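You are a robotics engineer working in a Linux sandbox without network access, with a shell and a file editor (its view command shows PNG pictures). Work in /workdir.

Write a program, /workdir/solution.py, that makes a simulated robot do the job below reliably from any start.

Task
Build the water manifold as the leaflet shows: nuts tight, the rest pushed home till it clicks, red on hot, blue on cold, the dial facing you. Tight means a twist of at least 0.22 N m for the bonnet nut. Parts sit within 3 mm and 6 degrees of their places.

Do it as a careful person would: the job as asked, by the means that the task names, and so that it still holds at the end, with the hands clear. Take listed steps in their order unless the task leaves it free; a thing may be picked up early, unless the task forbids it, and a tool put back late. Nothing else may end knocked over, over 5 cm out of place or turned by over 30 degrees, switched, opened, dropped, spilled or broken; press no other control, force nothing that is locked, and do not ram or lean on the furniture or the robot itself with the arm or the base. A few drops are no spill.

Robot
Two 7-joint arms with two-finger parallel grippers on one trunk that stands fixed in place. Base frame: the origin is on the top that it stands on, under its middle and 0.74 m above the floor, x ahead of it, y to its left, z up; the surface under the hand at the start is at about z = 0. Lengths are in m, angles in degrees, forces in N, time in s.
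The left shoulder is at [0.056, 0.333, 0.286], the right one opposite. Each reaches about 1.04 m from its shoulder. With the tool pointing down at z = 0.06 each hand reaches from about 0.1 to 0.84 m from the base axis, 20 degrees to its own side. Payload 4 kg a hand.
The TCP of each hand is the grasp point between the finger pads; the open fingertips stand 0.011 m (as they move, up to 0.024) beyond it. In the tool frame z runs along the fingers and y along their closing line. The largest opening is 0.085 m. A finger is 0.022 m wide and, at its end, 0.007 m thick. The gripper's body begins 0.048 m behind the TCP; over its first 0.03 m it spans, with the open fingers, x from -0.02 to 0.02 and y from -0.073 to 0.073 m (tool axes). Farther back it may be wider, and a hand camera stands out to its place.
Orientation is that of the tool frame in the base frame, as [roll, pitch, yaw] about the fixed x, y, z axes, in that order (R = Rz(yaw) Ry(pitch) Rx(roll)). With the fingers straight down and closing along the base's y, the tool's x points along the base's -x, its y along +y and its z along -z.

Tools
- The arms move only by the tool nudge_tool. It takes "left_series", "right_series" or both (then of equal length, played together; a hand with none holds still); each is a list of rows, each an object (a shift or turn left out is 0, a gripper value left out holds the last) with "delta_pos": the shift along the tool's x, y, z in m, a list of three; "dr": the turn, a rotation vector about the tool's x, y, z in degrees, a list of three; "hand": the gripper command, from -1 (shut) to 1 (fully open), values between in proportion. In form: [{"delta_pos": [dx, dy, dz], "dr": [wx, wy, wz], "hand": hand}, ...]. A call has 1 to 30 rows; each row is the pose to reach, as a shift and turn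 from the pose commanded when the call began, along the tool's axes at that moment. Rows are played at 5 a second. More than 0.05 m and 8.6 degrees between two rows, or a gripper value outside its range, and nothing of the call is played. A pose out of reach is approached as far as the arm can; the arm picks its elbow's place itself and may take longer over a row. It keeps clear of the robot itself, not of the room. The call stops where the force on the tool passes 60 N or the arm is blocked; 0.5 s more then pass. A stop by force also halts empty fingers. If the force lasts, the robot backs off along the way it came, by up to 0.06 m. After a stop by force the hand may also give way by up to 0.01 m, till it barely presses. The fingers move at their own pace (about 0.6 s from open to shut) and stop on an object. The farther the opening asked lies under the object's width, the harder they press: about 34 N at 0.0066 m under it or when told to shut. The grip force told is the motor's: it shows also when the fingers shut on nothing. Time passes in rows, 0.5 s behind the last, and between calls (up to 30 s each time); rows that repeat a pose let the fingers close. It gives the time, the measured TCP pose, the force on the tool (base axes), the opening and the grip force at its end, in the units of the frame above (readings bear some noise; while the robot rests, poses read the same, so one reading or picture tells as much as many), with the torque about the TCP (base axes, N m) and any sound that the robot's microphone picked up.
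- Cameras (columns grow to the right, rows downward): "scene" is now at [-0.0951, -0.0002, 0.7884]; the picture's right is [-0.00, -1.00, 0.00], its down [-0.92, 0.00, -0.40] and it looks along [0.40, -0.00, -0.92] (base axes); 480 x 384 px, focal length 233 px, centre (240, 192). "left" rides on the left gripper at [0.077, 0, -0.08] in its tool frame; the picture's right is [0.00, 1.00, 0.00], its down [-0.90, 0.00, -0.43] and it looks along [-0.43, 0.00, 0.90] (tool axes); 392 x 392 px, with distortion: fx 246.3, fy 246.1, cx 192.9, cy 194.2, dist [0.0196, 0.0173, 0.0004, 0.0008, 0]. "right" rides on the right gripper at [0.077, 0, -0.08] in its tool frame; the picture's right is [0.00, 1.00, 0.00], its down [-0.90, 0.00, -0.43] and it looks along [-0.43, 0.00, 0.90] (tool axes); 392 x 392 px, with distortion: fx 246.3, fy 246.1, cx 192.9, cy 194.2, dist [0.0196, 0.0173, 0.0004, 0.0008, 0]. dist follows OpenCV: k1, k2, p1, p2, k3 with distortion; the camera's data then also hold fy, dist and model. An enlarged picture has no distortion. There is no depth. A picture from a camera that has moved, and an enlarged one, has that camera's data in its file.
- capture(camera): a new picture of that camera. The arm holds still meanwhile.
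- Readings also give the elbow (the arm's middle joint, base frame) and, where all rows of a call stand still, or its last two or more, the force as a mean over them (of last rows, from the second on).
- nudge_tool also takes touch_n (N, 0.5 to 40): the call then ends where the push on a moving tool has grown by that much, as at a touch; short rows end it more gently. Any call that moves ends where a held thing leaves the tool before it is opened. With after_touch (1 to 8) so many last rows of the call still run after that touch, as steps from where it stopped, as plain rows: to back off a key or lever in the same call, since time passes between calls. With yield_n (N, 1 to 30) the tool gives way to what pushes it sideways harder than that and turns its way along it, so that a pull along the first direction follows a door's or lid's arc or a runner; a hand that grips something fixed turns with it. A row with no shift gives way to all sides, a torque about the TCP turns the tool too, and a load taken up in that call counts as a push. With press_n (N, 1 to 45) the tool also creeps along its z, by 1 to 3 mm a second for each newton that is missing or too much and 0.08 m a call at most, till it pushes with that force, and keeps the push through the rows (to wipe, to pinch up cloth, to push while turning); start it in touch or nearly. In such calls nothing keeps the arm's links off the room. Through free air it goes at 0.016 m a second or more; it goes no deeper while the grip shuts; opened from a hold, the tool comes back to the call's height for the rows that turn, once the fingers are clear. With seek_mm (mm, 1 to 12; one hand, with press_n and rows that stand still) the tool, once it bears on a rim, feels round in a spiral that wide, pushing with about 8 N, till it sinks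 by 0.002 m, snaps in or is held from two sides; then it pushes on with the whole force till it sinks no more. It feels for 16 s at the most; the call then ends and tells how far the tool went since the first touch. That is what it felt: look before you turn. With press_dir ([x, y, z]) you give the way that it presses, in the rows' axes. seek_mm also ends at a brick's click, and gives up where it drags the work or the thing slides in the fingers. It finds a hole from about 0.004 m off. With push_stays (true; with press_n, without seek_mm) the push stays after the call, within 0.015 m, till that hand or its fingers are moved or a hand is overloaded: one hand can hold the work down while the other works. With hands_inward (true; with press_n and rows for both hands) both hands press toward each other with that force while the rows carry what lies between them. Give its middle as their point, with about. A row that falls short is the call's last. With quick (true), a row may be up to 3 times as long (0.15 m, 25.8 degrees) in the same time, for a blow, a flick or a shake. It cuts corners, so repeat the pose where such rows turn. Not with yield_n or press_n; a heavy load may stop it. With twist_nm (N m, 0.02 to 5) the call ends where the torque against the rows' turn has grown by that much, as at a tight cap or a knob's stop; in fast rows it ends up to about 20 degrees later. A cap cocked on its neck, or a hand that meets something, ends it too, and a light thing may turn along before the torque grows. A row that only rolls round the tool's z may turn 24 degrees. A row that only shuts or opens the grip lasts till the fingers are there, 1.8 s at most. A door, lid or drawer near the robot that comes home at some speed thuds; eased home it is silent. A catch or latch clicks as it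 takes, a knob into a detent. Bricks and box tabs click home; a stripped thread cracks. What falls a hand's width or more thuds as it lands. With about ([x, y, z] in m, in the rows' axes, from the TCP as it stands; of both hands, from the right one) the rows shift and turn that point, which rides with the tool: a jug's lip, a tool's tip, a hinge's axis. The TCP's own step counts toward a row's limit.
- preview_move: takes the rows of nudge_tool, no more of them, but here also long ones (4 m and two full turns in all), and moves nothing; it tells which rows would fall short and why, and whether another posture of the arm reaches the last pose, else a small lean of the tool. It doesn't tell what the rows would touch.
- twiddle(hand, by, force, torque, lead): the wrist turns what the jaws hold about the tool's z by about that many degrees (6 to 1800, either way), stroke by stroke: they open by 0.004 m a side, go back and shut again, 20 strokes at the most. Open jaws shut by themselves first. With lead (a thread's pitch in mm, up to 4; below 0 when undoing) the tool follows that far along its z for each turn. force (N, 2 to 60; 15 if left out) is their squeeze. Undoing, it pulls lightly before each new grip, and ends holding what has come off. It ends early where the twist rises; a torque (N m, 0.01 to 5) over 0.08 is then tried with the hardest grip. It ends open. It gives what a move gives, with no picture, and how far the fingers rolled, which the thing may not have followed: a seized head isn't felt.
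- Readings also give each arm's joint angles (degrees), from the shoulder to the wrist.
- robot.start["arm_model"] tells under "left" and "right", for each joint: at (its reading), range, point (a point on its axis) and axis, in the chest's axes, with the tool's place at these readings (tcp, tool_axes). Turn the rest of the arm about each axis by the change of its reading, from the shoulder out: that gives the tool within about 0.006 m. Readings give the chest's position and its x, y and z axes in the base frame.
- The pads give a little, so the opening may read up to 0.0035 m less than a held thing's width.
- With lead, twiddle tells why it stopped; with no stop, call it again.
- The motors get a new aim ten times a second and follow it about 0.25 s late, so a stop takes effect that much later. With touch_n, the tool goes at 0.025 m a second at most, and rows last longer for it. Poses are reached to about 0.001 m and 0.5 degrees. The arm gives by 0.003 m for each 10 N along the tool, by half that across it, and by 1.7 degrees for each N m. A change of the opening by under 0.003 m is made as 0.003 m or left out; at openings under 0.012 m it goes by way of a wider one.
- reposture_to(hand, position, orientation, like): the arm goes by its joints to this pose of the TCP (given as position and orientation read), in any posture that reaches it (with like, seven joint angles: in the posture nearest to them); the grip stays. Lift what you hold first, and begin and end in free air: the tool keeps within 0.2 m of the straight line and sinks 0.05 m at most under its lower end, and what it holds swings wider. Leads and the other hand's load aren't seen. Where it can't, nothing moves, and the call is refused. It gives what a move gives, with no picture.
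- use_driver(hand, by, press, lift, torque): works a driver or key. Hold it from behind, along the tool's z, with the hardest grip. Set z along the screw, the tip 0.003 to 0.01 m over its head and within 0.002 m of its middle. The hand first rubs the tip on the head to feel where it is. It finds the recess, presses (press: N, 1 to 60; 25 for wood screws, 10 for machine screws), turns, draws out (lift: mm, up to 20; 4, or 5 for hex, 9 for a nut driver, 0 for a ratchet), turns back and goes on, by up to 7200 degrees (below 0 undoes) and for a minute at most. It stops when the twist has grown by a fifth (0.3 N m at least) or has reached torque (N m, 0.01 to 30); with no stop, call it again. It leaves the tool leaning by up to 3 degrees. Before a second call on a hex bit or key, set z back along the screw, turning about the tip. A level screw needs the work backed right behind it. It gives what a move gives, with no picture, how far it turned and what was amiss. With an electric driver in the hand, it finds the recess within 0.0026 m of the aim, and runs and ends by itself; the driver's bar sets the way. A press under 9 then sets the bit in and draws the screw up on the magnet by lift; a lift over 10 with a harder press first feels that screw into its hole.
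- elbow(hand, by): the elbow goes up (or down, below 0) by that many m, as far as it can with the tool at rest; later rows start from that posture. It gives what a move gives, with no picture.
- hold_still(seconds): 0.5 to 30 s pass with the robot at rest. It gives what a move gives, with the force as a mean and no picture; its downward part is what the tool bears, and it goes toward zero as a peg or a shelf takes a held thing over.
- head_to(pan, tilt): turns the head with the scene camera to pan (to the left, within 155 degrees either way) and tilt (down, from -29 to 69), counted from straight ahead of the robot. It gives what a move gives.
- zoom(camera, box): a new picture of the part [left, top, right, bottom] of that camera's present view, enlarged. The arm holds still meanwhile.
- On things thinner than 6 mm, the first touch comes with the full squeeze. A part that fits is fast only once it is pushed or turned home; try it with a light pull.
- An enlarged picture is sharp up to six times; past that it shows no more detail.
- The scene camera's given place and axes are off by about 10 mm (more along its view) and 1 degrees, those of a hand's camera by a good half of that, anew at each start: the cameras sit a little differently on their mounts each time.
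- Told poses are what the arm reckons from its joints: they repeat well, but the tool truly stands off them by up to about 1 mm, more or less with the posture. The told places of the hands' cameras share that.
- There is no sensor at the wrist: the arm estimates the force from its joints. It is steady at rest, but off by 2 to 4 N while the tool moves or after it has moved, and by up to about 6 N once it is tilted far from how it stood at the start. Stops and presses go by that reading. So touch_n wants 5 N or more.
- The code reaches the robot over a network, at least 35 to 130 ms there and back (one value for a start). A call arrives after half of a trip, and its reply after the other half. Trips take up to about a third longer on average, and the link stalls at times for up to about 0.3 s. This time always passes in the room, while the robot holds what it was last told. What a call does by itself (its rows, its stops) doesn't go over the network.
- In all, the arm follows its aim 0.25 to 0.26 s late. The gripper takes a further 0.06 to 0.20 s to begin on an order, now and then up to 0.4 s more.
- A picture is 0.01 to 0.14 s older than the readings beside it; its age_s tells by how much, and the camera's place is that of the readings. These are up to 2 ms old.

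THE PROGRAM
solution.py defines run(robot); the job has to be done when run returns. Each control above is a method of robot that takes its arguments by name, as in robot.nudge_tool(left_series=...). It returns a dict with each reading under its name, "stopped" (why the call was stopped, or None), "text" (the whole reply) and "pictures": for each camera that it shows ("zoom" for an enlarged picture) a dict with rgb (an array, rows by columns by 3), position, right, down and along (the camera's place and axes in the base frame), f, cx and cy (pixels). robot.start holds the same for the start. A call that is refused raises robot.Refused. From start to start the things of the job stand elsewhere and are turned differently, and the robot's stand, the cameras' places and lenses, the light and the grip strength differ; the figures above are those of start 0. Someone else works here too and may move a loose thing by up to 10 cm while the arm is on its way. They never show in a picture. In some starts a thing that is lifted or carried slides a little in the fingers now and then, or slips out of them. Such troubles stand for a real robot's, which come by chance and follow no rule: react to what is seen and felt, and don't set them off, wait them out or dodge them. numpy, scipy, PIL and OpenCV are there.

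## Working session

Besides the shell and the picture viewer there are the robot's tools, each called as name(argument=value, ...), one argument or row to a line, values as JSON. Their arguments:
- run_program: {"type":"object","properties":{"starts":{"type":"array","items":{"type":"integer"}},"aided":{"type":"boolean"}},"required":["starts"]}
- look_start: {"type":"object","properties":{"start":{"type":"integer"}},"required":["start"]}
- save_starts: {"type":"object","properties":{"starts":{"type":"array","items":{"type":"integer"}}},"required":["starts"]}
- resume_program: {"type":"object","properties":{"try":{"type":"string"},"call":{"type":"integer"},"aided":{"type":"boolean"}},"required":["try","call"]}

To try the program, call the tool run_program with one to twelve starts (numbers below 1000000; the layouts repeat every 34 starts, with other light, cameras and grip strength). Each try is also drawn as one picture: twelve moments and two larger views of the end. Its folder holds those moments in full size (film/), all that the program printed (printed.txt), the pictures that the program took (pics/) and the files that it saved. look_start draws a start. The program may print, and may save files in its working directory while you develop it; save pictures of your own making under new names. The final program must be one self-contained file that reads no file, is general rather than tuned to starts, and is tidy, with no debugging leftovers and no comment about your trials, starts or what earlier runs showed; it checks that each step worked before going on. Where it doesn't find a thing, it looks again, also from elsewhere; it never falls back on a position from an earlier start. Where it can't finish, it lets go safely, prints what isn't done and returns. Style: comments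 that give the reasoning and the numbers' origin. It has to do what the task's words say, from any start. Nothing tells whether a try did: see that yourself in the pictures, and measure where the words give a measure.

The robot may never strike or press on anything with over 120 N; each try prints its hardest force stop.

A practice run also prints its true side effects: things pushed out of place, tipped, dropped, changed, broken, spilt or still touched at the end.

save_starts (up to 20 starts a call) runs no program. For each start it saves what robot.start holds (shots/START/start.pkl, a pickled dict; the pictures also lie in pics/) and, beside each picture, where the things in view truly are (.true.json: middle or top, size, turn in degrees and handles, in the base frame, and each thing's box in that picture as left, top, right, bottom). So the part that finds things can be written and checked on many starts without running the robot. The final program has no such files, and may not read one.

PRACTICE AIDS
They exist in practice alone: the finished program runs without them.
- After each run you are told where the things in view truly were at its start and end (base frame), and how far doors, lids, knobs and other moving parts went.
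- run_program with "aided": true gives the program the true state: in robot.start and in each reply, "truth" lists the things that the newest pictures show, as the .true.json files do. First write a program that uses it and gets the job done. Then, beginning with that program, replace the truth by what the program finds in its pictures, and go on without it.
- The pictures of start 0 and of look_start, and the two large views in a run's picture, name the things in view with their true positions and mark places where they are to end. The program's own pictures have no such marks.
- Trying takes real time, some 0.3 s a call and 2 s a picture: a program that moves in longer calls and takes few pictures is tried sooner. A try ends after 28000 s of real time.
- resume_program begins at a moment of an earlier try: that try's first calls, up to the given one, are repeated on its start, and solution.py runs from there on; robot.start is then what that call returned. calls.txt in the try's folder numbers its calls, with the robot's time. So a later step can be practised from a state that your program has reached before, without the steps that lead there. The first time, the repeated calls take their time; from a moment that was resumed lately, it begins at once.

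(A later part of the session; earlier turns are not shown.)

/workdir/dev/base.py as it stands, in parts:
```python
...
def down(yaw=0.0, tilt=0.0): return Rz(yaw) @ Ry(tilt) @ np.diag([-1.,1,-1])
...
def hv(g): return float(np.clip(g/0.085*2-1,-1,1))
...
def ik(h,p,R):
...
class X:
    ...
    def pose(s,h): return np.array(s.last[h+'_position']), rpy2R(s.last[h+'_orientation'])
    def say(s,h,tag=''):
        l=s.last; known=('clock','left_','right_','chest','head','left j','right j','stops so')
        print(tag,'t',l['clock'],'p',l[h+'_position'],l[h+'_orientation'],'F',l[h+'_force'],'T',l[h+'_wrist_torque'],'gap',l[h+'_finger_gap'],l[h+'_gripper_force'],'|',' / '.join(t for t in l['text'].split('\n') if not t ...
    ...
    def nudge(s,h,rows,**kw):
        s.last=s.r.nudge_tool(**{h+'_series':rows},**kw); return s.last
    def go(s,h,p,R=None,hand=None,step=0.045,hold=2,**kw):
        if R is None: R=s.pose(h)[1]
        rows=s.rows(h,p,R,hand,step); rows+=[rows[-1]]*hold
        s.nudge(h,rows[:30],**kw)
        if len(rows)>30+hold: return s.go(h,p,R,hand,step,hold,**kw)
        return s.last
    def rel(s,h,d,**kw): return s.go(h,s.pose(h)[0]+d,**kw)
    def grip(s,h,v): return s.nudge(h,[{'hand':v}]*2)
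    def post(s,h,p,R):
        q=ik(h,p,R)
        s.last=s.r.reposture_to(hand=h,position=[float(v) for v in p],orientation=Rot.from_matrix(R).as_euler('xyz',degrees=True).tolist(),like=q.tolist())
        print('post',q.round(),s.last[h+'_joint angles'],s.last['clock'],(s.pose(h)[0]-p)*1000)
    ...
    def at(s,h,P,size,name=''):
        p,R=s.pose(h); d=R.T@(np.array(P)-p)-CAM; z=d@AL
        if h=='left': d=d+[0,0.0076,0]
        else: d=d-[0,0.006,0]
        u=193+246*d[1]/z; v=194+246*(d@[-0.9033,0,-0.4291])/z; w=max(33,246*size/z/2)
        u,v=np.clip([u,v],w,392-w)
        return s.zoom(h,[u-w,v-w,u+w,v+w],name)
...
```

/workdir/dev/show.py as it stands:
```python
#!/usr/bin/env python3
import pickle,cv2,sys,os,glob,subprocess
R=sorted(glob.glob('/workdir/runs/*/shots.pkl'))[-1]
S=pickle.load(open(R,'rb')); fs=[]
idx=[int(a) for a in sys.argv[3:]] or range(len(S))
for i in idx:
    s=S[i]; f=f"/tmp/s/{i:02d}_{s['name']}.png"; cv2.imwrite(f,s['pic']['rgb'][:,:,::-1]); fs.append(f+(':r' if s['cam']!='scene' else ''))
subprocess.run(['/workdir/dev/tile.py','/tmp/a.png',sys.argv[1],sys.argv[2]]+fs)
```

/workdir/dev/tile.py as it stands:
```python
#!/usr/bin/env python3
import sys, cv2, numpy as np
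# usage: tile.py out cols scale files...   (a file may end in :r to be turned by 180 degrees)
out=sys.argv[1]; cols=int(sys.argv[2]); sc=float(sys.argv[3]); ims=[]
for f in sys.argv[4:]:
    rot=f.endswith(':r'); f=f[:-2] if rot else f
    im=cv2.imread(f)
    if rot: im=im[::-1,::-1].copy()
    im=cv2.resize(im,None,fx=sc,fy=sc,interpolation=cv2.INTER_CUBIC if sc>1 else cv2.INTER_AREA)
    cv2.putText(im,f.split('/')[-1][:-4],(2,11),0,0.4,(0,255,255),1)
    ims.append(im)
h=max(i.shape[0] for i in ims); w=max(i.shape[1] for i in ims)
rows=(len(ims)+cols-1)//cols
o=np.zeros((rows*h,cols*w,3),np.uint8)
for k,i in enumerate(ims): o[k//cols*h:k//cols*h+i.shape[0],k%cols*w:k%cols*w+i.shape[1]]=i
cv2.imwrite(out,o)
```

run_program(
  starts=[0],
  aided=true,
)

```text
start 0: the program ran to its end; ended at 46 s after 27 calls; force stops 0; side effects: none; picture: runs/014_start0/film.png
truly, at the start (base frame, m): valve cartridge middle [0.256, 0.127, 0.026], turned -137.0 degrees; valve cartridge middle [0.224, 0.18, 0.026], turned -85.0 degrees; valve cartridge middle [0.221, -0.384, 0.026], turned -142.0 degrees; valve cartridge middle [0.443, 0.058, 0.026], turned -55.0 degrees; bonnet nut middle [0.141, 0.294, 0.008], turned 175.0 degrees; red pipe stub middle [0.238, -0.157, 0.016], turned -90.0 degrees; bonnet nut middle [0.316, 0.431, 0.008], turned -137.0 degrees; red valve wheel middle [0.488, -0.412, 0.01], turned 21.0 degrees; red pipe stub middle [0.238, 0.249, 0.016], turned -90.0 degrees; bonnet nut middle [0.297, -0.294, 0.008], turned 116.0 degrees; blue valve wheel middle [0.476, 0.497, 0.01], turned -123.0 degrees; blue pipe stub middle [0.238, -0.201, 0.016], turned -90.0 degrees; bonnet nut middle [0.072, -0.241, 0.008], turned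 -100.0 degrees; blue valve wheel middle [0.284, -0.447, 0.01], turned -48.0 degrees; blue pipe stub middle [0.238, 0.293, 0.016], turned -90.0 degrees; hammer arrester middle [0.233, 0.429, 0.013], turned -47.0 degrees
truly, at the end (base frame, m): valve cartridge middle [0.256, 0.127, 0.026], turned -137.0 degrees; valve cartridge middle [0.224, 0.18, 0.026], turned -85.0 degrees; valve cartridge middle [0.221, -0.384, 0.026], turned -142.0 degrees; valve cartridge middle [0.443, 0.058, 0.026], turned -55.0 degrees; bonnet nut middle [0.141, 0.294, 0.008], turned 175.0 degrees; red pipe stub middle [0.238, -0.157, 0.016], turned -90.0 degrees; bonnet nut middle [0.316, 0.431, 0.008], turned -137.0 degrees; red valve wheel middle [0.488, -0.412, 0.01], turned 21.0 degrees; red pipe stub middle [0.238, 0.249, 0.016], turned -90.0 degrees; bonnet nut middle [0.297, -0.294, 0.008], turned 116.0 degrees; blue valve wheel middle [0.476, 0.497, 0.01], turned -123.0 degrees; blue pipe stub middle [0.299, -0.09, 0.046], turned -90.0 degrees; bonnet nut middle [0.072, -0.241, 0.008], turned -100.0 degrees; blue valve wheel middle [0.284, -0.447, 0.01], turned -48.0 degrees; blue pipe stub middle [0.238, 0.293, 0.016], turned -90.0 degrees; hammer arrester middle [0.233, 0.429, 0.013], turned -47.0 degrees
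post [-14.  10.   0.  97.  -0.  73. 134.] [-15.7, 9.6, -1.5, 97.2, 0.1, 73.2, 134.3] 2.2 [-0.3 -0.3  0.6]
post [ 71.  39.  -0.  71.   0.  71. 109.] [70.0, 39.1, -2.4, 70.1, 1.3, 71.1, 107.6] 8.3 [-0.5 -0.1 -0.5]
grip t 13.6 p [0.2382, -0.2016, 0.0309] [180.0, 0.2, 180.0] F [-1.0, 0.1, 0.8] T [-0.01, -0.01, 0.13] gap 0.0157 34.2 | 
front t 17.8 p [0.2734, -0.0891, 0.0602] [-180.0, -0.3, -180.0] F [-1.6, 0.6, 2.0] T [0.07, -0.08, 0.2] gap 0.0157 34.3 | 
touch t 20.1 p [0.2979, -0.09, 0.0605] [179.9, -0.5, 179.8] F [-1.3, -1.3, 0.7] T [0.09, -0.17, -0.04] gap 0.0157 34.1 | stopped in row 8 (left hand): the force on the tool changed by as much as was asked; the commanded pose now lies on the row's line, as far along as the tool got
press10 t 22.1 p [0.2981, -0.0902, 0.0604] [179.7, -0.4, -179.9] F [-11.0, 0.0, 2.8] T [0.07, -0.08, -0.03] gap 0.0157 34.0 | 
press15 t 23.8 p [0.2983, -0.0903, 0.0605] [179.6, -0.6, 180.0] F [-15.2, 0.7, 4.2] T [0.06, -0.06, -0.02] gap 0.0157 33.9 | 
press20 t 25.6 p [0.2994, -0.09, 0.0606] [179.5, -0.8, 179.8] F [-19.7, 1.8, 5.6] T [0.05, -0.02, 0.02] gap 0.0157 33.9 | heard: snap
[([0.299, -0.09, 0.046], -90.0, 89)]
 t 27.5 p [0.2994, -0.09, 0.0605] [179.5, -1.0, 179.9] F [-0.4, 0.0, 0.3] T [-0.06, -0.1, 0.05] gap 0.0353 0.1 | 
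touch t 33.0 p [0.2382, -0.0896, 0.058] [179.9, -0.3, -179.9] F [-1.3, 1.9, 0.8] T [-0.18, -0.15, 0.03] gap 0.0 25.1 | stopped in row 6 (left hand): the force on the tool changed by as much as was asked; the commanded pose now lies on the row's line, as far along as the tool got
press20 t 34.8 p [0.2387, -0.0894, 0.058] [179.9, -1.0, 179.3] F [-20.6, 3.3, 4.3] T [-0.18, -0.06, 0.01] gap 0.0 23.7 | 
press25 t 36.6 p [0.2387, -0.0894, 0.058] [179.9, -1.2, 179.2] F [-25.9, 3.7, 4.9] T [-0.21, -0.02, 0.02] gap 0.0 23.8 | 
press30 t 38.4 p [0.2387, -0.0895, 0.058] [179.8, -1.4, 179.0] F [-29.9, 4.0, 5.5] T [-0.18, 0.02, 0.03] gap 0.0 23.6 | 
press35 t 40.1 p [0.2388, -0.0894, 0.058] [179.7, -1.7, 178.8] F [-35.5, 4.5, 6.6] T [-0.2, 0.01, 0.03] gap 0.0 22.8 | 
 t 41.3 p [0.2322, -0.0903, 0.0573] [-179.8, -0.1, 180.0] F [-0.9, 1.8, -0.6] T [-0.07, -0.06, -0.21] gap 0.0 24.8 | 
[([0.299, -0.09, 0.046], -90.0, 90)]
post [ 22.   6.  -0. 101.   0.  72.  98.] [24.0, 6.1, 2.3, 101.5, -0.2, 72.4, 98.3] 45.8 [-0.4  0.2  0. ]
```

```bash
cd /workdir; cat dev/base.py > solution.py; cat >> solution.py <<'EOF'
def run(robot):
    x=X(robot); h='right'
    def tr(n): print([(t['centre'],t['yaw'],t['tilt']) for t in x.shots[-1]['truth'] if t['centre'][2]>0.03 and n in t['name']])
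    A=np.array([0.4615,-0.1715,0.013]); a=np.array([np.cos(np.radians(106)),np.sin(np.radians(106)),0])
    R=down(106,45); c=np.array([-0.0035,0,0.0165]); p=A+a*0.01-R@c
    x.post(h,p+[0,0,0.17],R); x.go(h,p+[0,0,0.04],R,hand=hv(0.045)); x.go(h,p,R,touch_n=8); x.say(h,'down'); x.grip(h,-1); x.say(h,'grip')
    x.rel(h,[0,0,0.17]); x.at(h,x.pose(h)[0]+R@c,0.12,'held')
    S=np.array([0.37485,-0.1547,0.0795]); R=down(150,-45); p=S+[0,0,0.058]-R@c
    print(ik(h,p,R))
    x.go(h,p+[0,0,0.08],R); x.say(h); x.go(h,p+[0,0,0.02],R); x.go(h,p+[0,0,0.006],R); x.say(h,'over'); x.at(h,S+[0,0,0.04],0.12,'over'); tr('arr')
    x.go(h,p-[0,0,0.03],R,step=0.005,touch_n=6,hold=0); x.say(h,'touch'); print(p)
    for f in (10,15,20,25):
        x.nudge(h,[{}]*6,press_n=f,press_dir=(R.T@[0,0,-1]).tolist()); x.say(h,'press%d'%f)
        if 'heard' in x.last['text']: break
    x.at(h,S+[0,0,0.04],0.12,'in'); tr('arr')
    x.nudge(h,[{}]*3); x.say(h,'still')
    x.grip(h,hv(0.045)); x.say(h,'open')
    for k in range(3):
        x.nudge(h,[{'delta_pos':(R.T@[0,0,0.002]).tolist()}]*3); x.say(h,'up2')
    x.rel(h,-R[:,2]*0.06); x.say(h)
EOF
```

```text
(no output)
```

resume_program(
  try="014_start0",
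  call=27,
  aided=true,
)

```text
start 0: the program ran to its end; ended at 90 s after 22 calls; force stops 0; side effects: none; picture: runs/015_start0/film.png
truly, at the start (base frame, m): valve cartridge middle [0.256, 0.127, 0.026], turned -137.0 degrees; valve cartridge middle [0.224, 0.18, 0.026], turned -85.0 degrees; valve cartridge middle [0.221, -0.384, 0.026], turned -142.0 degrees; valve cartridge middle [0.443, 0.058, 0.026], turned -55.0 degrees; bonnet nut middle [0.141, 0.294, 0.008], turned 175.0 degrees; red pipe stub middle [0.238, -0.157, 0.016], turned -90.0 degrees; bonnet nut middle [0.316, 0.431, 0.008], turned -137.0 degrees; red valve wheel middle [0.488, -0.412, 0.01], turned 21.0 degrees; red pipe stub middle [0.238, 0.249, 0.016], turned -90.0 degrees; bonnet nut middle [0.297, -0.294, 0.008], turned 116.0 degrees; blue valve wheel middle [0.476, 0.497, 0.01], turned -123.0 degrees; blue pipe stub middle [0.238, -0.201, 0.016], turned -90.0 degrees; bonnet nut middle [0.072, -0.241, 0.008], turned -100.0 degrees; blue valve wheel middle [0.284, -0.447, 0.01], turned -48.0 degrees; blue pipe stub middle [0.238, 0.293, 0.016], turned -90.0 degrees; hammer arrester middle [0.233, 0.429, 0.013], turned -47.0 degrees
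truly, at the end (base frame, m): valve cartridge middle [0.256, 0.127, 0.026], turned -137.0 degrees; valve cartridge middle [0.224, 0.18, 0.026], turned -85.0 degrees; valve cartridge middle [0.221, -0.384, 0.026], turned -142.0 degrees; valve cartridge middle [0.443, 0.058, 0.026], turned -55.0 degrees; bonnet nut middle [0.141, 0.294, 0.008], turned 175.0 degrees; red valve wheel middle [0.142, 0.394, 0.01], turned -90.0 degrees; red pipe stub middle [0.238, -0.157, 0.016], turned -90.0 degrees; bonnet nut middle [0.316, 0.431, 0.008], turned -137.0 degrees; red valve wheel middle [0.488, -0.412, 0.01], turned 21.0 degrees; red pipe stub middle [0.238, 0.249, 0.016], turned -90.0 degrees; bonnet nut middle [0.297, -0.294, 0.008], turned 116.0 degrees; blue valve wheel middle [0.476, 0.497, 0.01], turned -123.0 degrees; blue pipe stub middle [0.299, -0.09, 0.046], turned -90.0 degrees; bonnet nut middle [0.072, -0.241, 0.008], turned -100.0 degrees; blue valve wheel middle [0.284, -0.447, 0.01], turned -48.0 degrees; blue pipe stub middle [0.238, 0.293, 0.016], turned -90.0 degrees
post [  49.   39.   -0.   89.   37.   82. -139.] [50.1, 39.4, 2.1, 88.9, 35.7, 81.6, -137.2] 60.2 [0.3901 0.2511 0.1579]
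down t 64.2 p [0.4583, -0.1524, 0.0312] [-179.7, -45.0, -73.9] F [1.2, -1.8, -2.4] T [-0.01, 0.17, 0.24] gap 0.0451 0.1 | stopped in row 2 (right hand): the force on the tool changed by as much as was asked; the commanded pose now lies on the row's line, as far along as the tool got
grip t 65.6 p [0.4581, -0.1525, 0.0316] [-179.7, -45.1, -73.9] F [2.2, -0.8, -2.1] T [-0.2, 0.21, 0.0] gap 0.0255 33.9 | 
[  6.4936  44.6106   0.      89.82   -24.9747  84.8899 -25.2389]
 t 71.1 p [0.3874, -0.1615, 0.2264] [-179.9, 44.7, -29.9] F [0.1, -0.8, -2.0] T [0.1, 0.22, -0.1] gap 0.0255 34.0 | 
over t 73.7 p [0.3878, -0.1618, 0.1536] [-179.5, 45.1, -29.7] F [0.6, -0.2, -1.9] T [-0.01, 0.07, 0.17] gap 0.0255 33.8 | 
[]
touch t 74.9 p [0.3872, -0.1613, 0.1484] [-179.6, 45.1, -29.7] F [0.4, 0.0, -1.1] T [0.12, 0.19, 0.22] gap 0.0255 33.5 | stopped in row 3 (right hand): the force on the tool changed by as much as was asked; the commanded pose now lies on the row's line, as far along as the tool got
[ 0.3871 -0.1618  0.1467]
press10 t 76.7 p [0.3877, -0.1616, 0.1482] [-179.5, 45.6, -29.6] F [0.9, -1.1, 7.9] T [0.25, 0.47, 0.21] gap 0.0255 34.1 | 
press15 t 78.5 p [0.388, -0.1618, 0.1481] [-179.5, 45.8, -29.5] F [1.0, -2.1, 14.4] T [0.29, 0.6, 0.22] gap 0.0255 33.9 | 
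press20 t 80.3 p [0.3882, -0.162, 0.148] [-179.5, 46.0, -29.5] F [1.0, -2.6, 19.0] T [0.32, 0.71, 0.23] gap 0.0255 33.7 | 
press25 t 82.0 p [0.3884, -0.1622, 0.1479] [-179.4, 46.0, -29.4] F [2.1, -3.0, 23.6] T [0.31, 0.73, 0.22] gap 0.0255 34.2 | 
[]
still t 83.3 p [0.3884, -0.1622, 0.1479] [-179.4, 46.0, -29.4] F [2.1, -2.9, 23.6] T [0.31, 0.73, 0.24] gap 0.0255 33.9 | 
open t 84.9 p [0.3884, -0.1623, 0.1479] [-179.5, 46.0, -29.5] F [0.2, -0.7, -2.4] T [0.16, 0.31, 0.08] gap 0.0455 0.1 | 
up2 t 86.1 p [0.3879, -0.1622, 0.1385] [-179.8, 45.3, -29.7] F [-1.2, -0.9, -0.8] T [0.06, -0.07, 0.03] gap 0.0455 0.0 | 
up2 t 87.3 p [0.3879, -0.1611, 0.1404] [-179.8, 45.3, -29.7] F [0.0, -1.0, -1.6] T [0.05, 0.14, 0.0] gap 0.0455 0.0 | 
up2 t 88.5 p [0.3875, -0.1612, 0.1416] [-179.8, 45.3, -29.7] F [0.0, 0.0, -0.7] T [-0.08, 0.09, 0.07] gap 0.0455 0.1 | 
 t 89.8 p [0.4244, -0.1833, 0.1851] [-179.8, 45.3, -29.7] F [0.1, -0.7, -1.8] T [0.11, 0.09, -0.05] gap 0.0455 0.1 |
```

```bash
cd /workdir; dev/show.py 3 1; head -8 runs/015*/printed.txt | cut -c1-200
```

```text
post [  49.   39.   -0.   89.   37.   82. -139.] [50.1, 39.4, 2.1, 88.9, 35.7, 81.6, -137.2] 60.2 [0.3901 0.2511 0.1579]
down t 64.2 p [0.4583, -0.1524, 0.0312] [-179.7, -45.0, -73.9] F [1.2, -1.8, -2.4] T [-0.01, 0.17, 0.24] gap 0.0451 0.1 | stopped in row 2 (right hand): the force on the tool changed by as much as was
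grip t 65.6 p [0.4581, -0.1525, 0.0316] [-179.7, -45.1, -73.9] F [2.2, -0.8, -2.1] T [-0.2, 0.21, 0.0] gap 0.0255 33.9 | 
[  6.4936  44.6106   0.      89.82   -24.9747  84.8899 -25.2389]
 t 71.1 p [0.3874, -0.1615, 0.2264] [-179.9, 44.7, -29.9] F [0.1, -0.8, -2.0] T [0.1, 0.22, -0.1] gap 0.0255 34.0 | 
over t 73.7 p [0.3878, -0.1618, 0.1536] [-179.5, 45.1, -29.7] F [0.6, -0.2, -1.9] T [-0.01, 0.07, 0.17] gap 0.0255 33.8 | 
[]
touch t 74.9 p [0.3872, -0.1613, 0.1484] [-179.6, 45.1, -29.7] F [0.4, 0.0, -1.1] T [0.12, 0.19, 0.22] gap 0.0255 33.5 | stopped in row 3 (right hand): the force on the tool changed by as much as was 
```

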